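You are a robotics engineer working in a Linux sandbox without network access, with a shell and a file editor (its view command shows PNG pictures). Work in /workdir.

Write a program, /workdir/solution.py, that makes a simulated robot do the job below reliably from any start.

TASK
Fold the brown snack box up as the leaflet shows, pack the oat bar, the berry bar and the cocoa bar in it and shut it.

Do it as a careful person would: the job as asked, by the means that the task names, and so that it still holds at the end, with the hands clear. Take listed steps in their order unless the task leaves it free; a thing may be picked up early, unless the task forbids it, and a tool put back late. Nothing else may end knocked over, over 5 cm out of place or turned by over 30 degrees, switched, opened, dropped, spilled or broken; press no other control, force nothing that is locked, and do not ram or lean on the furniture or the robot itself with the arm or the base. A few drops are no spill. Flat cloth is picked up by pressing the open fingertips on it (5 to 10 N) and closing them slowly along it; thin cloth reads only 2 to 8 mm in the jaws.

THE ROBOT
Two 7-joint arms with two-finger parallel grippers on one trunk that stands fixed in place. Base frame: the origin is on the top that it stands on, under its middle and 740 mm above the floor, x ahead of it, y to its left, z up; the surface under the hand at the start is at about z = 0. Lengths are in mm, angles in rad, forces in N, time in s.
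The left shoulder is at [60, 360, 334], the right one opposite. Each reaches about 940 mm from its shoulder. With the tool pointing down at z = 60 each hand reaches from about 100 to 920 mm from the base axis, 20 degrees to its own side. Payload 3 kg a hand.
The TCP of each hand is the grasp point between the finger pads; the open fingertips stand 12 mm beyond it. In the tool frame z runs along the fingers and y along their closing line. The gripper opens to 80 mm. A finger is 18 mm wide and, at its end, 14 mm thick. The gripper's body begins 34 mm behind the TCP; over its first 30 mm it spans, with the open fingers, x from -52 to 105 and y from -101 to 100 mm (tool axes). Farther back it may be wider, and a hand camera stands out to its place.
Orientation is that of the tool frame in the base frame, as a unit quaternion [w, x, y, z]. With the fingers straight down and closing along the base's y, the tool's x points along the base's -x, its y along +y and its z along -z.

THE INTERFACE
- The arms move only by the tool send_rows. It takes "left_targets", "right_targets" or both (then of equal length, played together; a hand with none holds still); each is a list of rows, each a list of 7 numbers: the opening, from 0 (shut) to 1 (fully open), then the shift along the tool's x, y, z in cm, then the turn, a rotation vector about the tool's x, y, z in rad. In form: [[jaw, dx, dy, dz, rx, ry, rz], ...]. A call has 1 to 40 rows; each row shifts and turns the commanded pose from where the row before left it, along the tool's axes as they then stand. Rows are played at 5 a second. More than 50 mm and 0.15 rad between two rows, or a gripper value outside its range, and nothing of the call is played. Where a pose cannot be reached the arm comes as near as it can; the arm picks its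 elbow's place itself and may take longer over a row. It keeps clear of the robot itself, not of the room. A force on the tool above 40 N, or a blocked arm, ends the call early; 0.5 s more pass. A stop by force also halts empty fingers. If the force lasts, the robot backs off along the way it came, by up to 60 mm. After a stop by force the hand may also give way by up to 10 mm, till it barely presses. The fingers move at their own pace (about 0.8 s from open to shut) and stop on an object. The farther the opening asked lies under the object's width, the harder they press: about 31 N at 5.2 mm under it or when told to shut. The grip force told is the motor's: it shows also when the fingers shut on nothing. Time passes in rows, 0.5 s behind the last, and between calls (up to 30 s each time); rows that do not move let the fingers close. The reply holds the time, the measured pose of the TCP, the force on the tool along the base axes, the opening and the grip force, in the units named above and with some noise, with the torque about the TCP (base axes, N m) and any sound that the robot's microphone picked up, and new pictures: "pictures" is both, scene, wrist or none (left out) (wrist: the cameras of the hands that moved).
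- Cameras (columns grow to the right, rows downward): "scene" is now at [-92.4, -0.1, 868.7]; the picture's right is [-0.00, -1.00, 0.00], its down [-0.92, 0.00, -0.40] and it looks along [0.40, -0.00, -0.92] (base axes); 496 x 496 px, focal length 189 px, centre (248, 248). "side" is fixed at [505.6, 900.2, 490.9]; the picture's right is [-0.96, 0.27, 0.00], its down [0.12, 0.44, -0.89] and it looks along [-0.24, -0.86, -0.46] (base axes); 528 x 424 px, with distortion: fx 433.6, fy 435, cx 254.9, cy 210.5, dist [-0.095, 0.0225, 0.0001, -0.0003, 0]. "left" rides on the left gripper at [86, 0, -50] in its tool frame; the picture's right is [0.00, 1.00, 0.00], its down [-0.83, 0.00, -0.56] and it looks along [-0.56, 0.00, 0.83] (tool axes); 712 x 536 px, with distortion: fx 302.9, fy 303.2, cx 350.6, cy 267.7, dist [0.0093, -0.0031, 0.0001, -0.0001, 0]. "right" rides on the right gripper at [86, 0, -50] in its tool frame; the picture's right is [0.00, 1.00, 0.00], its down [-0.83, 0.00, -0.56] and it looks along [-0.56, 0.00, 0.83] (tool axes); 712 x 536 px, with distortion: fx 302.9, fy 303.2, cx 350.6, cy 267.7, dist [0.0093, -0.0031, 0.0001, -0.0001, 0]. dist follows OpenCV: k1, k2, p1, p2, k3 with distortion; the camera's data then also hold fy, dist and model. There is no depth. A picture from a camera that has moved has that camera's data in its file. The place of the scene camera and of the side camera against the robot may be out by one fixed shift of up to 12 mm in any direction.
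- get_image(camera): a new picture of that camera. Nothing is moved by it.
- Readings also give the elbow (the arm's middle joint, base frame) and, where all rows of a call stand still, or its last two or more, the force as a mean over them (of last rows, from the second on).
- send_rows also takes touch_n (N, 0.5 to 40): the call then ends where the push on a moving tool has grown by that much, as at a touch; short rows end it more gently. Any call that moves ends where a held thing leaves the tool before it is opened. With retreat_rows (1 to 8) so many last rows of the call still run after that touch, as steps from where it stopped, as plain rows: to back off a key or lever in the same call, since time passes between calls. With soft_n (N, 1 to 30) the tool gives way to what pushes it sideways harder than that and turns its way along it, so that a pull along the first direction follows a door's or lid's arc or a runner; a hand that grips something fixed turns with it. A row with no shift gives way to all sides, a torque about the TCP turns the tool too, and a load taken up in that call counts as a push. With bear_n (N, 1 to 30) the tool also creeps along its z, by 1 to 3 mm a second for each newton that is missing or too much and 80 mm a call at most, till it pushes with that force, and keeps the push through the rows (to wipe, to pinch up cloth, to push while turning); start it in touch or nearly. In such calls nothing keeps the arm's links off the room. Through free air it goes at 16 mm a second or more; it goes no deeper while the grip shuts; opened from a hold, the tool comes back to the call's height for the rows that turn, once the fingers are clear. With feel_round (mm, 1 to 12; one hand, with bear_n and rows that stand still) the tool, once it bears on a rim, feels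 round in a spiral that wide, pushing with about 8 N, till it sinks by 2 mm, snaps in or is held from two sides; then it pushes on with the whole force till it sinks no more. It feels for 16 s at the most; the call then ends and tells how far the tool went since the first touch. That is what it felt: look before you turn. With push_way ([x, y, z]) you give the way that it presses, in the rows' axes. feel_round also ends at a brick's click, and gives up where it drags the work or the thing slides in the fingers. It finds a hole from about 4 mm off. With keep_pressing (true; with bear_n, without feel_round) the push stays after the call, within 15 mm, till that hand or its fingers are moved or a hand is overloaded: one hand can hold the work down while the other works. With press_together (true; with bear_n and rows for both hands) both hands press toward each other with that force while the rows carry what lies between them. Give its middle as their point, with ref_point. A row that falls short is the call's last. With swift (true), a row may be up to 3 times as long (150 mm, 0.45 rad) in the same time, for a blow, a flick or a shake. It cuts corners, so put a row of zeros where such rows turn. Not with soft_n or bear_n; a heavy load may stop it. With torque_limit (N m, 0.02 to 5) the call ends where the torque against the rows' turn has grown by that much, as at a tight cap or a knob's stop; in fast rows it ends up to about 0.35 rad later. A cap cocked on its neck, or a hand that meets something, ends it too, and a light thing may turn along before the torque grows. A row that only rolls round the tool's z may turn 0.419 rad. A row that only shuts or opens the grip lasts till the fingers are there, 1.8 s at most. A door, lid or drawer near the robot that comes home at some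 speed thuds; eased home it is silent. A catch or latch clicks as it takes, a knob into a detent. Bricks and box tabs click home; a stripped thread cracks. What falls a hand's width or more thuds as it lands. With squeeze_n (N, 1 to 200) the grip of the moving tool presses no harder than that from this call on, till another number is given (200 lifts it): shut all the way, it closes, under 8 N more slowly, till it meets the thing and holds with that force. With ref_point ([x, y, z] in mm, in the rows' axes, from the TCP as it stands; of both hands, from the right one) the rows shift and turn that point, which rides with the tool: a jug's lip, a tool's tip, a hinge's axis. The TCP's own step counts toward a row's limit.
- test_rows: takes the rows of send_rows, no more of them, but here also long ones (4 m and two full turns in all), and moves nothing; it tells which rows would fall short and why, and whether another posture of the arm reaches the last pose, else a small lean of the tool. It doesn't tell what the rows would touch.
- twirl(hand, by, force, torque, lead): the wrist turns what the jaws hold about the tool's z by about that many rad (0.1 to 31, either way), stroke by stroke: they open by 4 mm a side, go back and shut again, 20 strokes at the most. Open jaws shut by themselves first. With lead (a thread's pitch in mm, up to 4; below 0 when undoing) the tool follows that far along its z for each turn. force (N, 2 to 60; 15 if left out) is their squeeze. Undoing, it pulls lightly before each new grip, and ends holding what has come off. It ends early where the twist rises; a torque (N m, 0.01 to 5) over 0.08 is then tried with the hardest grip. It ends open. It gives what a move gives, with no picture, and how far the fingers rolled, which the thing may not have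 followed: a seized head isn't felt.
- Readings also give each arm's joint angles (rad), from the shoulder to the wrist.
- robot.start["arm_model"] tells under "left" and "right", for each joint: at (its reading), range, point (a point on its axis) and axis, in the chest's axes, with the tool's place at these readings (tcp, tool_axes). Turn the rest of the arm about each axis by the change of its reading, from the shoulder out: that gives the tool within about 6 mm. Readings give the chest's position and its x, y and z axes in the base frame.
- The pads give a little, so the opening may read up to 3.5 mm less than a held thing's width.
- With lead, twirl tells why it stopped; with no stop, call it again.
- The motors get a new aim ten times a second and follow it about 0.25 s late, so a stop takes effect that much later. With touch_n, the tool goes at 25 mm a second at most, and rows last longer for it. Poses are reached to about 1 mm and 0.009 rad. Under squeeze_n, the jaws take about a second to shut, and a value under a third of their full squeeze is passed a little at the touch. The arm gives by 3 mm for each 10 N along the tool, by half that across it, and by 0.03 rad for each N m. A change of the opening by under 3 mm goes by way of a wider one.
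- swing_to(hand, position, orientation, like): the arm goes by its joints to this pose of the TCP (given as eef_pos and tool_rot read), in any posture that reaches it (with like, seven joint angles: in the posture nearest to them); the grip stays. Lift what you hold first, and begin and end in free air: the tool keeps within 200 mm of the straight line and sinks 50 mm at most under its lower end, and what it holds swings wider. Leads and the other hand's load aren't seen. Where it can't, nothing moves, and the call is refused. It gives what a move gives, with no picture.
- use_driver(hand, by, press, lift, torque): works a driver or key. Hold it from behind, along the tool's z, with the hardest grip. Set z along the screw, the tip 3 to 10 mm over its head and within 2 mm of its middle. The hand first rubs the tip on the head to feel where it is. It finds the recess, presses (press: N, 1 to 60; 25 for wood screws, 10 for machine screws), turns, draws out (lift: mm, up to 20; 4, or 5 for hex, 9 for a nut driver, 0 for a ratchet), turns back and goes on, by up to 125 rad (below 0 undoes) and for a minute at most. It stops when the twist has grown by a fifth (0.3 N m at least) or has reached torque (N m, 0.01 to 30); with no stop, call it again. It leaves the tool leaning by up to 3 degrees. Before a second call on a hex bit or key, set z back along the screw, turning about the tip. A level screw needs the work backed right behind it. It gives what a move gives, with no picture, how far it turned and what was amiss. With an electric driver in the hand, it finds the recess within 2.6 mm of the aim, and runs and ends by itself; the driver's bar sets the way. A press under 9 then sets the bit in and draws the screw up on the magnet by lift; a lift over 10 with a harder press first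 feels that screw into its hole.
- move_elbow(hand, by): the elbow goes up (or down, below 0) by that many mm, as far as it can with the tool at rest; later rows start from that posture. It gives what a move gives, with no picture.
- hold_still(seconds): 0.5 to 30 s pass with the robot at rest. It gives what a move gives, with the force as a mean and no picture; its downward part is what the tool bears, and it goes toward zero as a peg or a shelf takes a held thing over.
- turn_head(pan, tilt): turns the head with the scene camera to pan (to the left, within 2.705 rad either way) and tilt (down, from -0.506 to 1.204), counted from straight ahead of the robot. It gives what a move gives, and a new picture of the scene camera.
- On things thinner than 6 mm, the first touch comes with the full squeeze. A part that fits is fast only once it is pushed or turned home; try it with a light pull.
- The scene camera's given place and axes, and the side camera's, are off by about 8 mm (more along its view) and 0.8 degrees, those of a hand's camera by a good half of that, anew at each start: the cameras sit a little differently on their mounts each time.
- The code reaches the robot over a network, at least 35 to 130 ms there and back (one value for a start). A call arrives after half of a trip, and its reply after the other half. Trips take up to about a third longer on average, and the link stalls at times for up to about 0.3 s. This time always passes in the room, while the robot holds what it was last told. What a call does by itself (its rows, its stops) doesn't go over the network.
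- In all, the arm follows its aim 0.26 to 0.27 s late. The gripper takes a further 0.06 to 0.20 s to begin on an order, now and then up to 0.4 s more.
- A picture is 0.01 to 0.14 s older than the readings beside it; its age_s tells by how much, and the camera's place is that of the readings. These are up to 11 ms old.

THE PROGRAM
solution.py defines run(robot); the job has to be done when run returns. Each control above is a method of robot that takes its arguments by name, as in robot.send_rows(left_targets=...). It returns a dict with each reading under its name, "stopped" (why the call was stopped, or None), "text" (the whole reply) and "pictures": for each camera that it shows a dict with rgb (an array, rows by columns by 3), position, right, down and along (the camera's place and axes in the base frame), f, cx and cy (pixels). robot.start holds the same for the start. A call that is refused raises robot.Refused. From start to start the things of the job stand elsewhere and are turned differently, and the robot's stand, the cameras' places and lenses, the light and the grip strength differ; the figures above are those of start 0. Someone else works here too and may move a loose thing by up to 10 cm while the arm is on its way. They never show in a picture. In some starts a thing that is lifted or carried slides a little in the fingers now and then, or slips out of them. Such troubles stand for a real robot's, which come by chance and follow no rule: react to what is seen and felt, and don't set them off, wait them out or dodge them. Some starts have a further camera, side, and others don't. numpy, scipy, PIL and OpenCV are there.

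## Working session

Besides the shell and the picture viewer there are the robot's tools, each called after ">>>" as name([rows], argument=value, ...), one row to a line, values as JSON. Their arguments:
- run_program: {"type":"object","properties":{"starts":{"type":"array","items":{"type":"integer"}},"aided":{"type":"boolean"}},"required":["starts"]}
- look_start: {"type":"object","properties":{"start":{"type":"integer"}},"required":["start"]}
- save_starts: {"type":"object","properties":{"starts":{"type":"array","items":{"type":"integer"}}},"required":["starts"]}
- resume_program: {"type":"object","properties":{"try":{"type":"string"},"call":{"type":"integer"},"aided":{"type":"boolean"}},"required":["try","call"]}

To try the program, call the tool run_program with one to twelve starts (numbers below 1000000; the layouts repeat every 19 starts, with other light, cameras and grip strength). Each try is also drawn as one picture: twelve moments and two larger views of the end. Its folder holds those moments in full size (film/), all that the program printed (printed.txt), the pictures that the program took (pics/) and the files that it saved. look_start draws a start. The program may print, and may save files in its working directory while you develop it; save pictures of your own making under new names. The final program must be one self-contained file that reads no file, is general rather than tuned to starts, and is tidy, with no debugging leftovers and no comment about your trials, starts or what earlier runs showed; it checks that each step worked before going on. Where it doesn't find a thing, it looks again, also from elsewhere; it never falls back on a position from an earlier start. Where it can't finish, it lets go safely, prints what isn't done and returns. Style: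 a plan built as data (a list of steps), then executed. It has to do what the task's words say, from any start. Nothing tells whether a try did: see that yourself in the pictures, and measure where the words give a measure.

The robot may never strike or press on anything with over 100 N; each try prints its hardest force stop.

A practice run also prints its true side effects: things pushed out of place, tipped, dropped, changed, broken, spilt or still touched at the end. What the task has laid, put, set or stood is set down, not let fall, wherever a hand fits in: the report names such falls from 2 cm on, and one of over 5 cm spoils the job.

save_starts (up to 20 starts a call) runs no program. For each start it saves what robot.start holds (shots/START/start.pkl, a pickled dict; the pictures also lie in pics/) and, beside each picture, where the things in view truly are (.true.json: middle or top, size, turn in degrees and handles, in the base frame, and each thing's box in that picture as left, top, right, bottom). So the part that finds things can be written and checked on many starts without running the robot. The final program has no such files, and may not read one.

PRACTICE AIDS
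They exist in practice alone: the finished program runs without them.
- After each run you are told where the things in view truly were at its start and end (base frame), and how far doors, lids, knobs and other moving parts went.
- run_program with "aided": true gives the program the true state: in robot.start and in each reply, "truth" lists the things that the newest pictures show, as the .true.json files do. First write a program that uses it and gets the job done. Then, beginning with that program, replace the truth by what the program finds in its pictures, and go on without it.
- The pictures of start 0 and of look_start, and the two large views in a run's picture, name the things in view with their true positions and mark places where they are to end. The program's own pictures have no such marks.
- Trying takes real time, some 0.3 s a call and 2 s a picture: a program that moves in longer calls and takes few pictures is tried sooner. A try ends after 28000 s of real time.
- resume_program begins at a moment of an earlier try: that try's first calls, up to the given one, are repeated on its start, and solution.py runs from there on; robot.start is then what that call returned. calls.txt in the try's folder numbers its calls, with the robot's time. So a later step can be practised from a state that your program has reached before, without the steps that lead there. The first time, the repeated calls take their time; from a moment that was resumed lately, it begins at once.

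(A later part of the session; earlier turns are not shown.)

```bash
cd /workdir && ls && wc -l *.py old/ops_084.py && cat core.py
```

```text
arms.py
bot.py
core.py
dbg.py
dev.py
kin.py
lay.py
lib0.py
mk.sh
mont.py
old
ops.py
ov.py
ov2.py
panda.py
pics
runs
s1.py
s2.py
s3.py
s4.py
s5.py
s6.py
s7.py
s8.py
scan.py
shots
solution.py
st.py
start0
stn.py
tips.py
tri.py
ways.py
   197 arms.py
   139 bot.py
   356 core.py
    50 dbg.py
    19 dev.py
    43 kin.py
    28 lay.py
    67 lib0.py
    23 mont.py
   353 ops.py
    13 ov.py
    13 ov2.py
    45 panda.py
    22 s1.py
    20 s2.py
    21 s3.py
     9 s4.py
    18 s5.py
    13 s6.py
    13 s7.py
     6 s8.py
    20 scan.py
   960 solution.py
    30 st.py
    41 stn.py
     3 tips.py
     7 tri.py
   207 ways.py
   353 old/ops_084.py
  3089 total
import math
from collections import namedtuple
from itertools import product

import cv2
import numpy as np
from scipy.spatial.transform import Rotation

X, Y, Z = np.eye(3)
OTHER = {'left': 'right', 'right': 'left'}


class Trouble(Exception):
    """A step cannot be carried out."""


# ---------------------------------------------------------------- geometry

def vec(*parts):
    return np.array(parts, float)


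def norm(v):
    return np.linalg.norm(v, axis=-1)


def sin(deg):
    return math.sin(math.radians(deg))


def cos(deg):
    return math.cos(math.radians(deg))


def wrap(deg, period=360):
    return (deg + period / 2) % period - period / 2


def rot(axis, deg):
    x, y, z = axis
    K = np.array([[0, -z, y], [z, 0, -x], [-y, x, 0]])
    return np.eye(3) + sin(deg) * K + (1 - cos(deg)) * K @ K


def rotvec(R):
    return Rotation.from_matrix(R).as_rotvec()


def heading(deg):
    return vec(cos(deg), sin(deg), 0)


def down(azimuth, lean=0, roll=0):
    """Fingers down, the camera toward azimuth; lean > 0 tips the wrist to the camera's side."""
    return rot(Z, azimuth) @ rot(Y, lean) @ rot(X, roll) @ np.diag([1., -1, -1])


def between(a, b, step, turn=0.14):
    """Evenly spaced poses after a, up to and including b."""
    rv = rotvec(a[1].T @ b[1])
    n = max(1, math.ceil(max(norm(b[0] - a[0]) / step, norm(rv) / turn)))
    return [(a[0] + (b[0] - a[0]) * k / n, a[1] @ Rotation.from_rotvec(rv * k / n).as_matrix())
            for k in range(1, n + 1)]


# ---------------------------------------------------------------- the arms

DH = [(0, 334, 0), (0, 0, -90), (0, 316, 90), (82.5, 0, 90), (-82.5, 384, -90), (0, 0, 90), (88, 0, 90)]
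SIGN = {'right': vec(1, 1, 1, -1, 1, -1, 1), 'left': vec(-1, 1, -1, -1, -1, -1, -1)}
ZERO = vec(0, 0, 0, 0, 0, math.pi, 0)
LIMITS = np.array([[-2.862, 2.862], [-1.728, 1.728], [-2.862, 2.862], [0.105, 3.037],
                   [-2.862, 2.862], [-0.576, 3.124], [-3.648, 2.077]])
BASE = {'left': vec(60, 360, 0), 'right': vec(60, -360, 0)}
TOOL = np.array([[-1, 0, 0, 0], [0, -1, 0, 0], [0, 0, 1, 207], [0, 0, 0, 1.]])
HAND, FINGER = 8, 9
# Spheres that cover an arm: link, centre in the link's frame, radius.
SPHERES = np.array(
    [(0, 0, 0, 20, 75), (0, 0, 0, 80, 65), (0, 0, 0, 140, 58), (0, -70, 30, 25, 55), (0, -70, -30, 25, 55),
     (1, 0, -75, 0, 56), (1, 0, -30, 0, 60), (1, 0, -25, -70, 58), (1, 0, 0, -130, 60),
     (2, 0, 0, 30, 58), (2, 0, 0, 75, 56), (2, 0, -70, 25, 58), (2, 0, -130, 0, 58), (2, 0, -180, 0, 56),
     (3, 0, 0, -100, 58), (3, 25, 15, -55, 56), (3, 82, 58, 0, 54), (3, 82, 25, 0, 55),
     (4, 0, 0, 25, 55), (4, 0, 0, 58, 54), (4, -55, 50, 15, 56), (4, -82, 100, 0, 57),
     (5, 0, 35, 0, 50), (5, 0, 82, 0, 49), (5, 0, 0, -230, 56), (5, 0, 35, -180, 52), (5, 0, 72, -135, 34),
     (5, 0, 85, -95, 32), (5, 0, 88, -55, 38),
     (6, 0, 0, 5, 50), (6, 45, 0, 0, 50), (6, 88, 38, 0, 45), (6, 88, -10, 0, 46),
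     (7, 0, 0, 70, 46), (7, 0, 55, 85, 28), (7, 0, -55, 85, 28)]
    + [(HAND, 0, y, z, r) for y in range(-80, 81, 20) for z, r in ((-55, 23), (-85, 28))]
    + [(HAND, -35, 0, -54, 21), (HAND, -35, 0, -70, 21), (HAND, 45, 0, -88, 14), (HAND, 66, 0, -78, 12),
       (HAND, 88, 0, -66, 23)]
    + [(FINGER, 0, s * y, z, r) for s in (1, -1) for y, z, r in ((8, 3, 10), (10, -18, 13))], float)
LINK, RADIUS = SPHERES[:, 0].astype(int), SPHERES[:, 4]
MAST = np.array([(0, 0, 15, 48), (0, 0, 55, 40), (50, 10, 90, 18), (50, -10, 90, 18)]
                + [(x, 0, 90, 28) for x in (20, -20, -60, -100)]
                + [(-6 - 0.195 * (z - 100), 0, z, 21) for z in range(110, 860, 20)], float)


def frames(hand, Q):
    """Frames of the base, the seven links and the tool for each row of joint angles."""
    angles = SIGN[hand] * Q + ZERO
    c, s = np.cos(angles), np.sin(angles)
    F = np.zeros((len(Q), 9, 4, 4))
    F[:, 0] = np.eye(4)
    F[:, 0, :3, 3] = BASE[hand]
    for j, (a, d, twist) in enumerate(DH):
        ca, sa = round(cos(twist)), round(sin(twist))
        T = np.zeros((len(Q), 4, 4))
        T[:, 0, 0], T[:, 0, 1] = c[:, j], -s[:, j]
        T[:, 1, 0], T[:, 1, 1] = s[:, j] * ca, c[:, j] * ca
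        T[:, 2, 0], T[:, 2, 1] = s[:, j] * sa, c[:, j] * sa
        T[:, :, 2:] = [[0, a], [-sa, -sa * d], [ca, ca * d], [0, 1]]
        F[:, j + 1] = F[:, j] @ T
    F[:, 8] = F[:, 7] @ TOOL
    return F


def tool_pose(hand, q):
    T = frames(hand, q[None])[0, 8]
    return T[:3, 3], T[:3, :3]


def solve(hand, P, R, Q, pull=0):
    """Joint angles near Q for the poses P, R, and which of them were reached."""
    rest, Q = Q, Q.copy()
    todo = np.arange(len(Q))
    for k in range(pull + 14):
        F = frames(hand, Q[todo])
        miss = np.c_[(P[todo] - F[:, 8, :3, 3]) / 300, rotvec(R[todo] @ F[:, 8, :3, :3].transpose(0, 2, 1))]
        if k >= pull:
            off = np.abs(miss).max(1) > 1e-3
            todo, F, miss = todo[off], F[off], miss[off]
            if not len(todo):
                break
        axes = F[:, 1:8, :3, 2] * SIGN[hand][:, None]
        Jt = np.concatenate([np.cross(axes, (F[:, 8:, :3, 3] - F[:, 1:8, :3, 3]) / 300), axes], 2)
        J = Jt.transpose(0, 2, 1)
        drift = (0.7 * (k < pull) * (rest[todo] - Q[todo]))[..., None]
        step = (drift + Jt @ np.linalg.solve(J @ Jt + 1e-5 * np.eye(6), miss[..., None] - J @ drift))[..., 0]
        Q[todo] += step * np.minimum(1, 0.5 / (np.abs(step).max(1, keepdims=True) + 1e-9))
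    reached = np.ones(len(Q), bool)
    reached[todo] = False
    return Q, reached


def usual_posture(hand, P, R, swivel):
    wrist, sign = P - R[:, :, 2] * 207 - BASE[hand], SIGN[hand][0]
    bearing = np.arctan2(wrist[:, 1], wrist[:, 0])
    roll = math.pi - sign * (np.arctan2(-R[:, 0, 1], R[:, 1, 1]) + math.pi - bearing)
    one = np.ones(len(P))
    return np.c_[sign * bearing - 1.2 * swivel, 0.1 - 0.3 * np.abs(swivel) * one, 1.2 * swivel * one, 2.5 * one,
                 0.6 * swivel * one, 0.6 * one, (roll + 3.927) % (2 * math.pi) - 3.927]


def joint_room(Q):
    return np.minimum(Q - LIMITS[:, 0], LIMITS[:, 1] - Q).min(-1)


def spheres(hand, Q, jaw):
    centres = SPHERES[:, 1:4].copy()
    if hand == 'left':
        centres[np.isin(LINK, (1, 3, 5)), 1] *= -1
        centres[np.isin(LINK, (2, 4, 6)), 2] *= -1
    centres[LINK == FINGER, 1] += np.sign(centres[LINK == FINGER, 1]) * 40 * jaw
    F = frames(hand, Q)[:, np.minimum(LINK, HAND)]
    return (F[..., :3, :3] @ centres[..., None])[..., 0] + F[..., :3, 3]


def distances(A, B):
    squares = (A * A).sum(-1)[..., None] + (B * B).sum(-1)[..., None, :] - 2 * A @ np.swapaxes(B, -1, -2)
    return np.sqrt(np.maximum(squares, 0))


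def arms_apart(A, B):
    """Gap between two arms' spheres; hands are known better than links and may come closer."""
    sure = 15 * np.outer(LINK >= HAND, LINK >= HAND)
    return (distances(A, B) - (RADIUS[:, None] + RADIUS - sure)).min((-1, -2))


# ---------------------------------------------------------------- the box

def both_sides(name, parent, hinge, outward, outline):
    return {name + tag: (parent.replace('*', tag), (s * hinge[0], hinge[1]), (s * outward[0], outward[1]),
                         [(s * u, v) for u, v in outline][::s]) for tag, s in (('+', 1), ('-', -1))}


def symmetric(half):
    return half + [(-u, v) for u, v in half[::-1]]


# Panels of the flat blank in the box's frame (u across, v toward the front wall):
# parent, a point on the crease, direction away from the parent, outline.
PANELS = {
    'floor': (None, (0, -91.5), (0, 1), symmetric([(86.3, -91.5), (86.3, 91.5)])),
    **both_sides('side', 'floor', (86.3, 0), (1, 0), [(86.3, -89), (135.3, -89), (135.3, 89), (86.3, 89)]),
    **both_sides('front ear', 'side*', (112, 88), (0, 1),
                 [(90.5, 89), (133, 89), (133, 129.5), (123, 149.5), (90.5, 149.5)]),
    **both_sides('back ear', 'side*', (112, -88), (0, -1),
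                 [(91.5, -89), (91.5, -143.5), (123, -143.5), (133, -123.5), (133, -89)]),
    'front': ('floor', (0, 91.5), (0, 1), symmetric([(88.5, 91.5), (88.5, 138.5)])),
    'top': ('front', (0, 138.5), (0, 1), symmetric([(86, 138.5), (86, 145.6)])),
    'inner': ('top', (0, 145.6), (0, 1), symmetric([(84.5, 145.6), (82, 192.5)])),
    'back': ('floor', (0, -91.5), (0, -1), symmetric([(88.5, -139), (88.5, -91.5)])),
    'lid': ('back', (0, -139), (0, -1), symmetric([(84, -312), (84, -139)])),
    'flap': ('lid', (0, -312), (0, -1), symmetric([(67, -353), (78, -312)])),
    **both_sides('wing', 'lid', (82, -225), (1, 0),
                 [(84, -306), (123, -291), (123, -187), (106, -159), (92, -147), (84, -145)])}
CARD = 3.0
BAR = vec(120, 36, 19)


class Box:
    """Where the box lies, how far each crease is folded and how far the tray is tipped back (degrees)."""

    def __init__(self, xy=(0, 0), yaw=0, angles=None):
        self.xy, self.yaw = vec(*xy[:2]), yaw
        self.angles = {**dict.fromkeys(PANELS, 0.0), **(angles or {})}

    def moved(self, xy, yaw):
        return Box(xy, yaw, self.angles)

    def folded(self, angles):
        return Box(self.xy, self.yaw, {**self.angles, **angles})

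    @property
    def R(self):
        return rot(Z, self.yaw)

    def at(self, *p):
        return np.r_[self.xy, 0] + self.R @ vec(*p)

    def local(self, p):
        return (p - np.r_[self.xy, 0]) @ self.R

    def pose(self, p, R):
        return self.at(*p), self.R @ R

    def placements(self):
        """For each panel the turn and shift that take its flat outline to where it is."""
        placed = {}
        for name, (parent, hinge, outward, _) in PANELS.items():
            R0, t0 = placed[parent] if parent else (self.R, np.r_[self.xy, 0])
            R, pivot = rot((outward[1], -outward[0], 0), self.angles[name]), vec(*hinge, CARD / 2)
            placed[name] = (R0 @ R, t0 + R0 @ (pivot - R @ pivot))
        return placed

    def outline(self):
        return np.vstack([np.c_[PANELS[name][3], np.zeros(len(PANELS[name][3]))] @ R.T + t
                          for name, (R, t) in self.placements().items()])

    def blocks(self):
        blocks = []
        for name, (R, t) in self.placements().items():
            outline = np.array(PANELS[name][3])
            low, high = outline.min(0), outline.max(0)
            blocks.append((R, t + R @ vec(*(low + high) / 2, CARD / 2), vec(*(high - low) / 2, CARD / 2)))
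        return blocks


# ---------------------------------------------------------------- planning

def block_gap(P, radii, blocks):
    gap = np.full(P.shape[:-2], 999.0)
    for R, centre, half in blocks:
        d = np.abs((P - centre) @ R) - half
        gap = np.minimum(gap, (norm(np.maximum(d, 0)) + np.minimum(d.max(-1), 0) - radii).min(-1))
    return gap


def easel_gap(P, radii, xy, yaw):
    L = (P - np.r_[xy, 0]) @ rot(Z, yaw)
    faces = np.maximum(-0.879 * (L[..., 0] + 96.5) + 0.477 * L[..., 2], 0.986 * (L[..., 0] - 96.5) + 0.166 * L[..., 2])
    section, end = np.maximum(faces, L[..., 2] - 265), np.abs(L[..., 1]) - 210
    outside = np.hypot(np.maximum(section, 0), np.maximum(end, 0))
    return (outside + np.minimum(np.maximum(section, end), 0) - radii).min(-1)


# One hand's way through some poses, as wished and as the arm would take it.
Way = namedtuple('Way', 'hand jaw poses cost detail', defaults=(0, None))
Track = namedtuple('Track', 'way Q spheres room cost')


class Room:
    """What the arms have to keep clear of."""

    def __init__(self):
        self.box, self.easel, self.things = Box(), None, {}
        self.wall, self.ahead = -555, 610

    def gaps(self, hand, Q, jaw, fingers=True):
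        P = spheres(hand, Q, jaw)
        moving, outer = LINK >= 2, (LINK >= 5) & (fingers | (LINK < FINGER))
        M, O = P[:, moving], P[:, outer]
        gaps = {
            'joints': joint_room(Q) * 200,
            'mast': (distances(M, MAST[:, :3]) - RADIUS[moving, None] - MAST[:, 3]).min((1, 2)),
            'itself': (distances(O, P[:, LINK <= 1]) - RADIUS[outer, None] - RADIUS[LINK <= 1]).min((1, 2)),
            'wall': (M[..., 1] - RADIUS[moving]).min(1) - self.wall,
            'ahead': (np.maximum(self.ahead - O[..., 0] + 0.3 * O[..., 2], O[..., 2] - 280) - RADIUS[outer]).min(1),
            'table': (O[..., 2] - RADIUS[outer]).min(1) + 10,
            'box': block_gap(O, RADIUS[outer], self.box.blocks()) + 10,
            'things': block_gap(O, RADIUS[outer], self.things.values()) + 10}
        if self.easel:
            gaps['easel'] = easel_gap(M, RADIUS[moving], *self.easel)
        return P, gaps

    def tracks(self, ways, ignore=(), swivels=(0, 0.35, -0.35, 0.7, -0.7)):
        """All postures that take the ways, best first; from its third pose on a way may move the box."""
        found = []
        for hand, jaw, count in sorted({(w.hand, w.jaw, len(w.poses)) for w in ways}):
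            group = [w for w in ways if (w.hand, w.jaw, len(w.poses)) == (hand, jaw, count)]
            index, swivel = np.repeat(np.arange(len(group)), len(swivels)), np.tile(swivels, len(group))
            P, R = (np.array([[pose[i] for pose in w.poses] for w in group]) for i in (0, 1))
            Q = usual_posture(hand, P[index, 0], R[index, 0], swivel)
            room, history = np.full(len(Q), 999.0), []
            for k in range(count):
                if not len(Q):
                    break
                Q, reached = solve(hand, P[index, k], R[index, k], Q, pull=0 if k else 8)
                S, gaps = self.gaps(hand, Q, jaw, fingers=False)
                room = np.min([room] + [gap for name, gap in gaps.items()
                                        if name not in ignore and (name != 'box' or k < 2)], 0)
                keep = reached & (room > 0)
                history = [(q[keep], s[keep]) for q, s in history + [(Q, S)]]
                Q, room, index, swivel = Q[keep], room[keep], index[keep], swivel[keep]
            found += [Track(group[index[i]], np.array([q[i] for q, _ in history]), np.array([s[i] for _, s in history]),
                            room[i], group[index[i]].cost + 4 * abs(swivel[i])) for i in range(len(Q))]
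        return sorted(found, key=lambda t: -merit(t.room, t.cost))


AMPLE = 35


def merit(room, cost):
    return np.minimum(room, AMPLE) - cost


def best_pair(workers, holders, extra=lambda worker, holder: 0):
    """The tracks for two hands that leave the most room, and that room."""
    best = (-999, None, None, -999)
    for worker in workers:
        side, y = np.sign(BASE[worker.way.hand][1]), worker.way.poses[0][0][1]
        mates = [(t, worker.cost + t.cost + extra(worker.way.detail, t.way.detail) + max(0, side * (t.way.poses[0][0][1] - y) - 60) / 4)
                 for t in holders if t.way.hand != worker.way.hand]
        mates = [(t, cost) for t, cost in mates if merit(min(worker.room, t.room), cost) > best[0]]
        if not mates:
            continue
        cost, room = vec(*(c for _, c in mates)), vec(*(min(t.room, worker.room) for t, _ in mates))
        alive = np.arange(len(mates))
        for k, held in [(k, -1) for k in range(len(worker.spheres))[::-1]] + [(0, 0)]:
            if len(alive):
                others = np.array([mates[i][0].spheres[held] for i in alive])
                room[alive] = np.minimum(room[alive], arms_apart(worker.spheres[k], others))
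                alive = alive[merit(room[alive], cost[alive]) > best[0]]
        if len(alive):
            i = alive[np.argmax(merit(room[alive], cost[alive]))]
            best = (merit(room[i], cost[i]), worker, mates[i][0], room[i])
    return best[1:]
```

```bash
cd /workdir && cat arms.py && cat ways.py
```

```text
# ---------------------------------------------------------------- moving

TIP = 12.2          # the fingertips stand this far beyond the TCP
LEAST_ROOM = 6


def parked(hand):
    p, R = vec(330, 1.05 * BASE[hand][1], 360)[None], down(180)[None]
    return solve(hand, p, R, usual_posture(hand, p, R, 0), pull=8)[0][0]


PARKED = {hand: parked(hand) for hand in OTHER}


class Arms:
    """Moves the two arms and keeps track of what they were last told."""

    def __init__(self, robot, room):
        self.robot, self.room, self.reply = robot, room, robot.start
        self.jaw = {hand: round(min(1.0, self.width(hand) / 80), 1) for hand in OTHER}
        self.aim = {hand: self.pose(hand) for hand in OTHER}
        self.engaged = set()
        self.random = np.random.default_rng(0)

    def pose(self, hand):
        w, x, y, z = self.reply[hand + '_tool_rot']
        return vec(*self.reply[hand + '_eef_pos']), Rotation.from_quat([x, y, z, w]).as_matrix()

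    def joints(self, hand):
        return vec(*self.reply[hand + '_joint angles'])

    def force(self, hand):
        return vec(*self.reply[hand + '_contact_force'])

    def width(self, hand):
        return self.reply[hand + '_width']

    def body(self, hand):
        return spheres(hand, self.joints(hand)[None], self.jaw[hand])[0]

    def rows(self, hand, poses, step):
        """Rows from the last aim through the poses; a pose's third item is a new opening."""
        last, rows = self.aim[hand], []
        for pose in poses:
            part = between(last, pose, step)
            jaws = np.linspace(self.jaw[hand], pose[2] if len(pose) > 2 else self.jaw[hand], len(part) + 1)[1:]
            for jaw, (p, R) in zip(jaws, part):
                rows.append([float(x) for x in (jaw, *((p - last[0]) @ last[1] / 10), *rotvec(last[1].T @ R))])
                last = (p, R)
            self.jaw[hand] = float(jaws[-1])
        return rows

    def move(self, hand, *poses, step=40, still=0, push=None, may_stop=False, **options):
        """Takes the tool through the poses; tells whether it got to the end."""
        rows = self.rows(hand, poses, step)
        rows += [[self.jaw[hand], 0, 0, 0, 0, 0, 0]] * still
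        if push is not None:
            options['push_way'] = [float(x) for x in push @ self.aim[hand][1]]
        stopped = None
        while rows and not stopped:
            self.reply = self.robot.send_rows(**{hand + '_targets': rows[:40]}, pictures='none', **options)
            stopped = self.reply['stopped'] or ('out of reach' in self.reply['text'] and 'out of reach')
            rows = rows[40:]
        wanted = poses[-1][:2] if poses else self.aim[hand]
        (p, R), force = self.pose(hand), self.force(hand)
        loaded = norm(force) > 2
        if loaded:
            p = p - R @ (vec(0.15, 0.15, 0.3) * (force @ R))
        if stopped:
            self.aim[hand] = (p, R if norm(rotvec(R.T @ wanted[1])) > 0.02 else wanted[1])
        elif 'bear_n' in options or (norm(force) < 12 and np.abs(p - wanted[0]).max() > 1.6):
            self.aim[hand] = (p, wanted[1])
        else:
            self.aim[hand] = wanted
        if stopped and not may_stop:
            raise Trouble(f'the {hand} hand was stopped: {stopped}')
        return not stopped

    def shift(self, hand, by, **options):
        p, R = self.aim[hand]
        return self.move(hand, (p + by, R), **options)

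    def grip(self, hand, jaw, **options):
        if jaw != self.jaw[hand] or options:
            self.jaw[hand] = jaw
            self.move(hand, still=1, **options)

    def wait(self, seconds):
        self.reply = self.robot.hold_still(seconds=seconds)

    def rise(self, hand, height=85):
        self.engaged.discard(hand)
        for last in (False, False, True):
            if self.aim[hand][0][2] > height - 2 or self.shift(hand, Z * (height - self.aim[hand][0][2]), may_stop=not last):
                return

    def routes(self, hand, goal, search):
        """Lists of postures that lead to the goal by free straight joint moves, simple ones first."""
        start, other = self.joints(hand), self.body(OTHER[hand])

        def gaps(Q):
            S, found = self.room.gaps(hand, Q, self.jaw[hand])
            return np.array([found.pop('joints') + 20, arms_apart(S, other), *found.values()])

        need = np.minimum(gaps(np.array([start, goal])).min(1, keepdims=True) - 3, 28)

        def free(a, b):
            Q = np.linspace(a, b, int(np.abs(b - a).max() / 0.04) + 2)
            return (gaps(Q[len(Q) // 8::len(Q) // 4 + 1]) >= need).all() and (gaps(Q) >= need).all()

        def escapes(q):
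            (p, R), side = tool_pose(hand, q), np.sign(BASE[hand][1])
            steps = np.array([(0, 0, 60), (0, 0, 130), (0, 0, 220), (60, 0, 130), (0, 100 * side, 60),
                              (60, 120 * side, 150), (80, 0, 260), (0, -50 * side, 100)])
            Q, reached = solve(hand, p + steps, np.tile(R, (len(steps), 1, 1)), np.tile(q, (len(steps), 1)))
            Q = [*Q[reached]] + [q + vec(0, -a, 0, -b, 0, a + b, 0) for a, b in ((0.3, 0), (0.35, 0.25), (0.6, 0.4))]
            return [[q]] + [[q, higher] for higher in Q if free(q, higher)]

        if free(start, goal):
            yield [goal]
        trees = escapes(start), escapes(goal)
        joined = [a + b[::-1] for a in trees[0] for b in trees[1]][1:]
        for path in sorted(joined, key=lambda path: norm(np.diff(path, axis=0)).sum() + 0.3 * len(path)):
            if all(free(a, b) for a, b in zip(path, path[1:])):
                yield path[1:]
        for k in range(2000 if search else 0):
            mine, yours = trees[k % 2], trees[1 - k % 2]
            path = mine[self.random.integers(len(mine))]
            path = path + [path[-1] + self.random.normal(0, 0.25, 7)]
            if free(*path[-2:]):
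                mine.append(path)
                mate = min(yours, key=lambda p: norm(p[-1] - path[-1]))
                if free(path[-1], mate[-1]):
                    a, b = (mate, path) if k % 2 else (path, mate)
                    yield a[1:] + b[::-1]

    def try_swing(self, hand, goal, search=False):
        if np.abs(self.joints(hand) - goal).max() < 0.02:
            return True
        routes = self.routes(hand, goal, search)
        for _ in range(8):
            route = next(routes, None)
            if route is None:
                break
            for k, q in enumerate(route):
                p, R = tool_pose(hand, q)
                x, y, z, w = Rotation.from_matrix(R).as_quat().tolist()
                try:
                    self.reply = self.robot.swing_to(hand=hand, position=p.tolist(), orientation=[w, x, y, z],
                                                     like=q.tolist())
                except self.robot.Refused:
                    if k:
                        routes = self.routes(hand, goal, search)
                    break
                self.aim[hand] = self.pose(hand)
                if self.reply['stopped']:
                    raise Trouble(f'the {hand} arm was stopped: {self.reply["stopped"]}')
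            else:
                return True
        return False

    def swing(self, hand, goal):
        other = OTHER[hand]
        if self.try_swing(hand, goal):
            return
        if other not in self.engaged:
            self.rise(other)
            self.try_swing(other, PARKED[other])
        if not self.try_swing(hand, goal, search=True):
            raise Trouble(f'no free way for the {hand} arm')

    def park(self, hand):
        self.rise(hand)
        self.swing(hand, PARKED[hand])

    def begin(self, track):
        """Brings a hand to the start of its track, with the other arm out of the way."""
        hand, other = track.way.hand, OTHER[track.way.hand]
        self.rise(hand)
        if other not in self.engaged and arms_apart(track.spheres, self.body(other)).min() < 40:
            self.park(other)
        self.grip(hand, track.way.jaw)
        self.swing(hand, track.Q[0])
        return hand

    def choose(self, ways, ignore=()):
        """The best track for one of the ways, clear of a hand that is at work; None if there is none."""
        best = (-999, None)
        for track in self.room.tracks([w for w in ways if w.hand not in self.engaged], ignore):
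            other = OTHER[track.way.hand]
            body = self.body(other) if other in self.engaged else spheres(other, PARKED[other][None], 1)[0]
            room = min(track.room, arms_apart(track.spheres, body).min())
            if room >= LEAST_ROOM and merit(room, track.cost) > best[0]:
                best = (merit(room, track.cost), track)
        return best[1]


# ---------------------------------------------------------------- where the fingers go

Edge = namedtuple('Edge', 'azimuth crease length')
EDGES = {'side+': Edge(0, 86.3, 49), 'side-': Edge(180, 86.3, 49), 'front': Edge(90, 91.5, 101),
         'flap': Edge(-90, 312, 41), 'wing+': Edge(0, 82, 41), 'wing-': Edge(180, 82, 41)}
BACK_CREASE = vec(0, -91.5, 1.5)


def sign_of(name):
    return 1 if name.endswith('+') else -1


def tips_at(box, p, R):
    return box.pose(p - R[:, 2] * TIP, R)


def holding(box, spots, azimuths, leans=(0, -15, -30)):
    """Ways to press the card down with the open fingertips, both on panels that lie flat."""
    flat = [np.float32(PANELS[name][3]) for name, (R, _) in box.placements().items() if R[2, 2] > 0.995]
    ways = []
    for (u, v), az in product(spots, azimuths):
        tips = [vec(u, v, 0) + a * heading(az) + b * heading(az + 90) for a in (-15, 15) for b in (-62, 62)]
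        if all(any(cv2.pointPolygonTest(outline, tuple(tip[:2]), False) >= 0 for outline in flat) for tip in tips):
            ways += [Way(hand, 1.0, [tips_at(box, vec(u, v, z), down(az, lean)) for z in (70, CARD)],
                         abs(lean) / 10, (u, v, az, lean)) for lean in leans for hand in OTHER]
    return ways


def holding_lid(box, spots, azimuths):
    """Ways to press the raised lid down on the table, which tips the tray up."""
    def on_lid(u, v, R, angle, above=0):
        T, R = rot(X, -angle), rot(X, -0.6 * angle) @ R
        p = BACK_CREASE + T @ (vec(u, v, CARD) - BACK_CREASE)
        return tips_at(box, p + Z * (above + 54 * abs(R[:, 1] @ T[:, 2])), R)

    raised = box.angles['back']
    return [Way(hand, 1.0, [on_lid(u, v, down(az, lean), *at) for at in ((raised, 25), (raised,), (raised / 2,), (0,))],
                abs(lean) / 10, (u, v, az, lean))
            for (u, v), az, lean, hand in product(spots, azimuths, (0, -15, -30), OTHER)]


class Lifter:
    """The flat side of the shut fingers, facing the free edge of a panel."""

    def __init__(self, box, edge, along, flipped):
        self.box, self.edge, self.along = box, edge, along
        self.R = rot(Z, edge.azimuth) @ rot(Y, -1.5) @ rot(X, 4) @ down(180 * flipped)
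        self.face = vec(8.7 if flipped else -8.7, 0, TIP)
        self.inward = -box.R @ heading(edge.azimuth)

    def pose(self, out, z):
        """The face's lower edge that far out from the crease and that high."""
        azimuth = self.edge.azimuth
        p = heading(azimuth) * (self.edge.crease + out) + heading(azimuth + 90) * self.along + Z * z
        return self.box.pose(p - self.R @ self.face, self.R)

    def place(self, p, R):
        p = self.box.local(p + R @ self.face)
        return p @ heading(self.edge.azimuth) - self.edge.crease, p[2]

    def folding(self, angle):
        """First the face pushes the panel's edge, then the fingertip its outside, at last straight down."""
        length = self.edge.length
        if angle < 80:
            return self.pose(length * cos(angle), length * sin(angle) - 10)
        radius = (length - 8) * (cos(136) / cos(angle) if angle > 136 else 1)
        return self.pose(radius * cos(angle) + 1.5 * sin(angle), 1.5 + radius * sin(angle) - 1.5 * cos(angle))


def lifting(box, name, alongs, end):
    edge, ways = EDGES[name], []
    for along, flipped, hand in product(alongs, (0, 1), OTHER):
        lifter = Lifter(box, edge, along, flipped)
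        ways.append(Way(hand, 0.0, [lifter.pose(edge.length + 6, 70), lifter.pose(edge.length + 6, 1), lifter.pose(*end)],
                        abs(along - np.mean(alongs)) / 20 + 3 * flipped, (along, flipped)))
    return ways


def side_ways(box, name):
    s = sign_of(name)
    spots = [(-s * d, v) for d in (30, 60) for v in (-60, -30, 0, 30, 60)]
    return (lifting(box, name, (-65, -35, 0, 35, 65), (-30, 30)), holding(box, spots, (0, 25, -25, 180, 155, 205)),
            lambda lifter, holder: max(0, abs(lifter[0] * s - holder[1]) - 25) / 3)


def peg(box, name, angle, azimuth, lean, z=16):
    """The shut fingers against the outside of an ear that stands at that angle."""
    su, sv, R = sign_of(name), 1 if name.startswith('front') else -1, down(azimuth, lean)
    along, normal = vec(-su * sin(angle), sv * cos(angle), 0), vec(-su * cos(angle), -sv * sin(angle), 0)
    radius = np.interp(angle, (10, 60), (51 + 3 * sv, 40))
    p = vec(su * 88, sv * 88, z + TIP) + along * radius - normal * (np.abs(normal @ R) @ vec(9.5, 16, 0) + 1.5)
    return box.pose(p, R)


def ear_ways(box, name, start, top):
    corner = vec(*PANELS[name][1])
    pegs = [Way(hand, 0.0, [peg(box, name, a, az, lean, z) for a, z in ((start, 70), (start, 16), (70, 16), (top, 16))],
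                abs(lean) / 3, (az, lean)) for az, lean, hand in product(range(0, 360, 30), (0, 12, -12), OTHER)]
    spots = [spot for spot in product((-50, -20, 20, 50), (-210, -170, -115, -50, 0, 50, 115, 145))
             if 130 < norm(spot - corner) < 290]
    return (pegs, holding(box, spots, range(0, 360, 45), (0, -20)),
            lambda _, holder: max(0, norm(holder[:2] - corner) - 190) / 10)


def front_ways(box):
    return lifting(box, 'front', (-12, 0, 12), (-42, 50)), holding(box, [(u, -58) for u in (-20, 0, 20)], (-90,), (0,))


def inner_wall(front, top, inner, along):
    """A point on the inner wall's outside, as distance from the front crease and height."""
    total = front + top + inner
    return (47 * heading(front) + 7.1 * heading(front + top) + along * heading(total) + 1.5 * heading(total - 90)
            + 1.5 * Y)[:2]


def fork(box, u, azimuth, inner, outer, z):
    """Jaws astride the front wall, their pads that far outside its crease."""
    return (*tips_at(box, vec(u, 91.5 + (inner + outer) / 2, z), down(azimuth)), (outer - inner) / 80)


def fork_ways(box):
    forks = [Way(hand, 0.5, [fork(box, u, az, out, out + 40, z)[:2] for out, z in ((70, 110), (70, 72), (-25, 50), (-30, 20))],
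                 abs(u) / 10, (u, az)) for u, az, hand in product((-48, -25, 0, 25, 48), (0, 180), OTHER)]
    return (forks, holding(box, list(product((-20, 0, 20), (-118, -170))), (90, -90), (0, -20)),
            lambda _, holder: abs(holder[1] + 118) / 8)


def tipping(box, u, azimuth, angle, z=36):
    """A hand on the front wall, with the tray tipped that far about the back crease."""
    R = rot(X, angle)
    return box.pose(BACK_CREASE + R @ (vec(u, 88, z) - BACK_CREASE), R @ down(azimuth))


def tipping_ways(box):
    return [Way(hand, 0.5, [tipping(box, u, az, 0, 85)] + [tipping(box, u, az, a) for a in (0, 30, 60, 90)],
                abs(u) / 10, (u, az)) for u, az, hand in product((-30, 0, 30), (0, 180), OTHER)]


def lid_pressed(box):
    return box.folded({'floor': box.angles['back'], 'lid': 0})


def lid_part_ways(box, name):
    if name == 'flap':
        return (lifting(box, name, (-30, 0, 30), (-15, 25)),
                holding_lid(box, list(product((-15, 0, 15), (-180, -205))), (90, -90)))
    s = sign_of(name)
    return (lifting(box, name, (-270 * s, -240 * s, -210 * s), (-25, 12)),
            holding_lid(box, list(product((-30 * s, -55 * s), (-245, -225))), (0, 25, -25, 180, 155, 205)),
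            lambda lifter, holder: max(0, abs(lifter[0] * s - holder[1]) - 20) / 3)


# The lid's way over: angles of the back wall and the lid, the finger's distance from the lid's crease, the hand's tilt.
LID_WAY = [(20, 0, 162, 45), (41, 2, 162, 45), (53, 3, 162, 45), (68, 6, 150, 45), (80, 14, 148, 45), (88, 26, 120, 45),
           (90, 38, 68, 45), (90, 48, 66, 45), (90, 59, 67, 42), (90, 65, 68, 39), (90, 79, 68, 31.5), (90, 90, 68, 29.5)]


def pusher(box, u, azimuth, lean, total, behind=0, above=0):
    """The open jaws at the lid's outside: the front finger pushes it, the rear one ends behind the back wall."""
    back, _, reach, tilt = (np.interp(total, [b + a for b, a, _, _ in LID_WAY], column) for column in zip(*LID_WAY))
    R, across = rot(X, tilt) @ rot(Y, lean) @ down(azimuth), rot(X, tilt) @ Y
    normal, along = rot(X, -total) @ -Z, rot(X, -total) @ -Y
    p = BACK_CREASE + vec(u, -behind, above) + rot(X, -back) @ (-47 * Y) + normal * (1.5 + 8.7 * abs(normal @ R[:, 0]))
    if total < 60:
        p += 174.5 * along + rot(X, tilt - 15) @ (-11 * Z) - 14.3 * across
    else:
        p += reach * along + normal * 14.3 * max(0, -normal @ across)
    return tips_at(box, p - 40 * across, R)


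def tucker(box, u, v, z, lean=25):
    """The shut fingers before the box; v and z are those of the lower edge that faces it."""
    R = down(90, lean)
    return tips_at(box, vec(u, v, z) + 8.7 * R[:, 0], R)


def on_flap(box, u, total, flap, off=0, reach=22):
    a = 180 - total
    p = vec(-91.5, 48.5, 0) + 173 * heading(a) + reach * heading(a - flap) + (1.5 + off) * heading(a - flap + 90)
    return tucker(box, u, p[0], p[1])


def shutting_ways(box, start):
    pushers = [Way('right', 1.0, [pusher(box, *how, start, 25, 75), pusher(box, *how, start, 25)]
                   + [pusher(box, *how, a) for a in (max(start, 75), max(start, 115), 138, 180)],
                   abs(how[0]) / 4 + how[2] / 2, how) for how in product((-20, 0, 20), (0, 180), (0, 10, 20))]
    tuckers = [Way('left', 0.0, [tucker(box, u, v, z, 30) for v, z in ((140, 125), (125, 45), (93.5, 40))]
                   + [tucker(box, u, 78, 55)], abs(u) / 10, u) for u in (-20, 0, 20)]
    return pushers, tuckers


def on_leaflet(xy, yaw, side, back=0):
    """The jaws astride the middle of the leaflet's top edge."""
    up = vec(0.477, 0, 0.879) / math.hypot(0.477, 0.879)
    R = rot(Z, yaw) @ np.c_[side * Y, np.cross(-up, side * Y), -up]
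    return np.r_[xy, 0] + rot(Z, yaw) @ (vec(49, 0, 264) + up * (back - 18)), R


def on_bar(place, turned, above=0):
    """The jaws across a bar that lies at this place (x, y, z of its underside, yaw)."""
    return vec(*place[:3]) + Z * (8 + TIP + above), down(place[3] + turned)


def bar_block(place):
    return rot(Z, place[3]), vec(*place[:3]) + Z * BAR[2] / 2, BAR / 2
```

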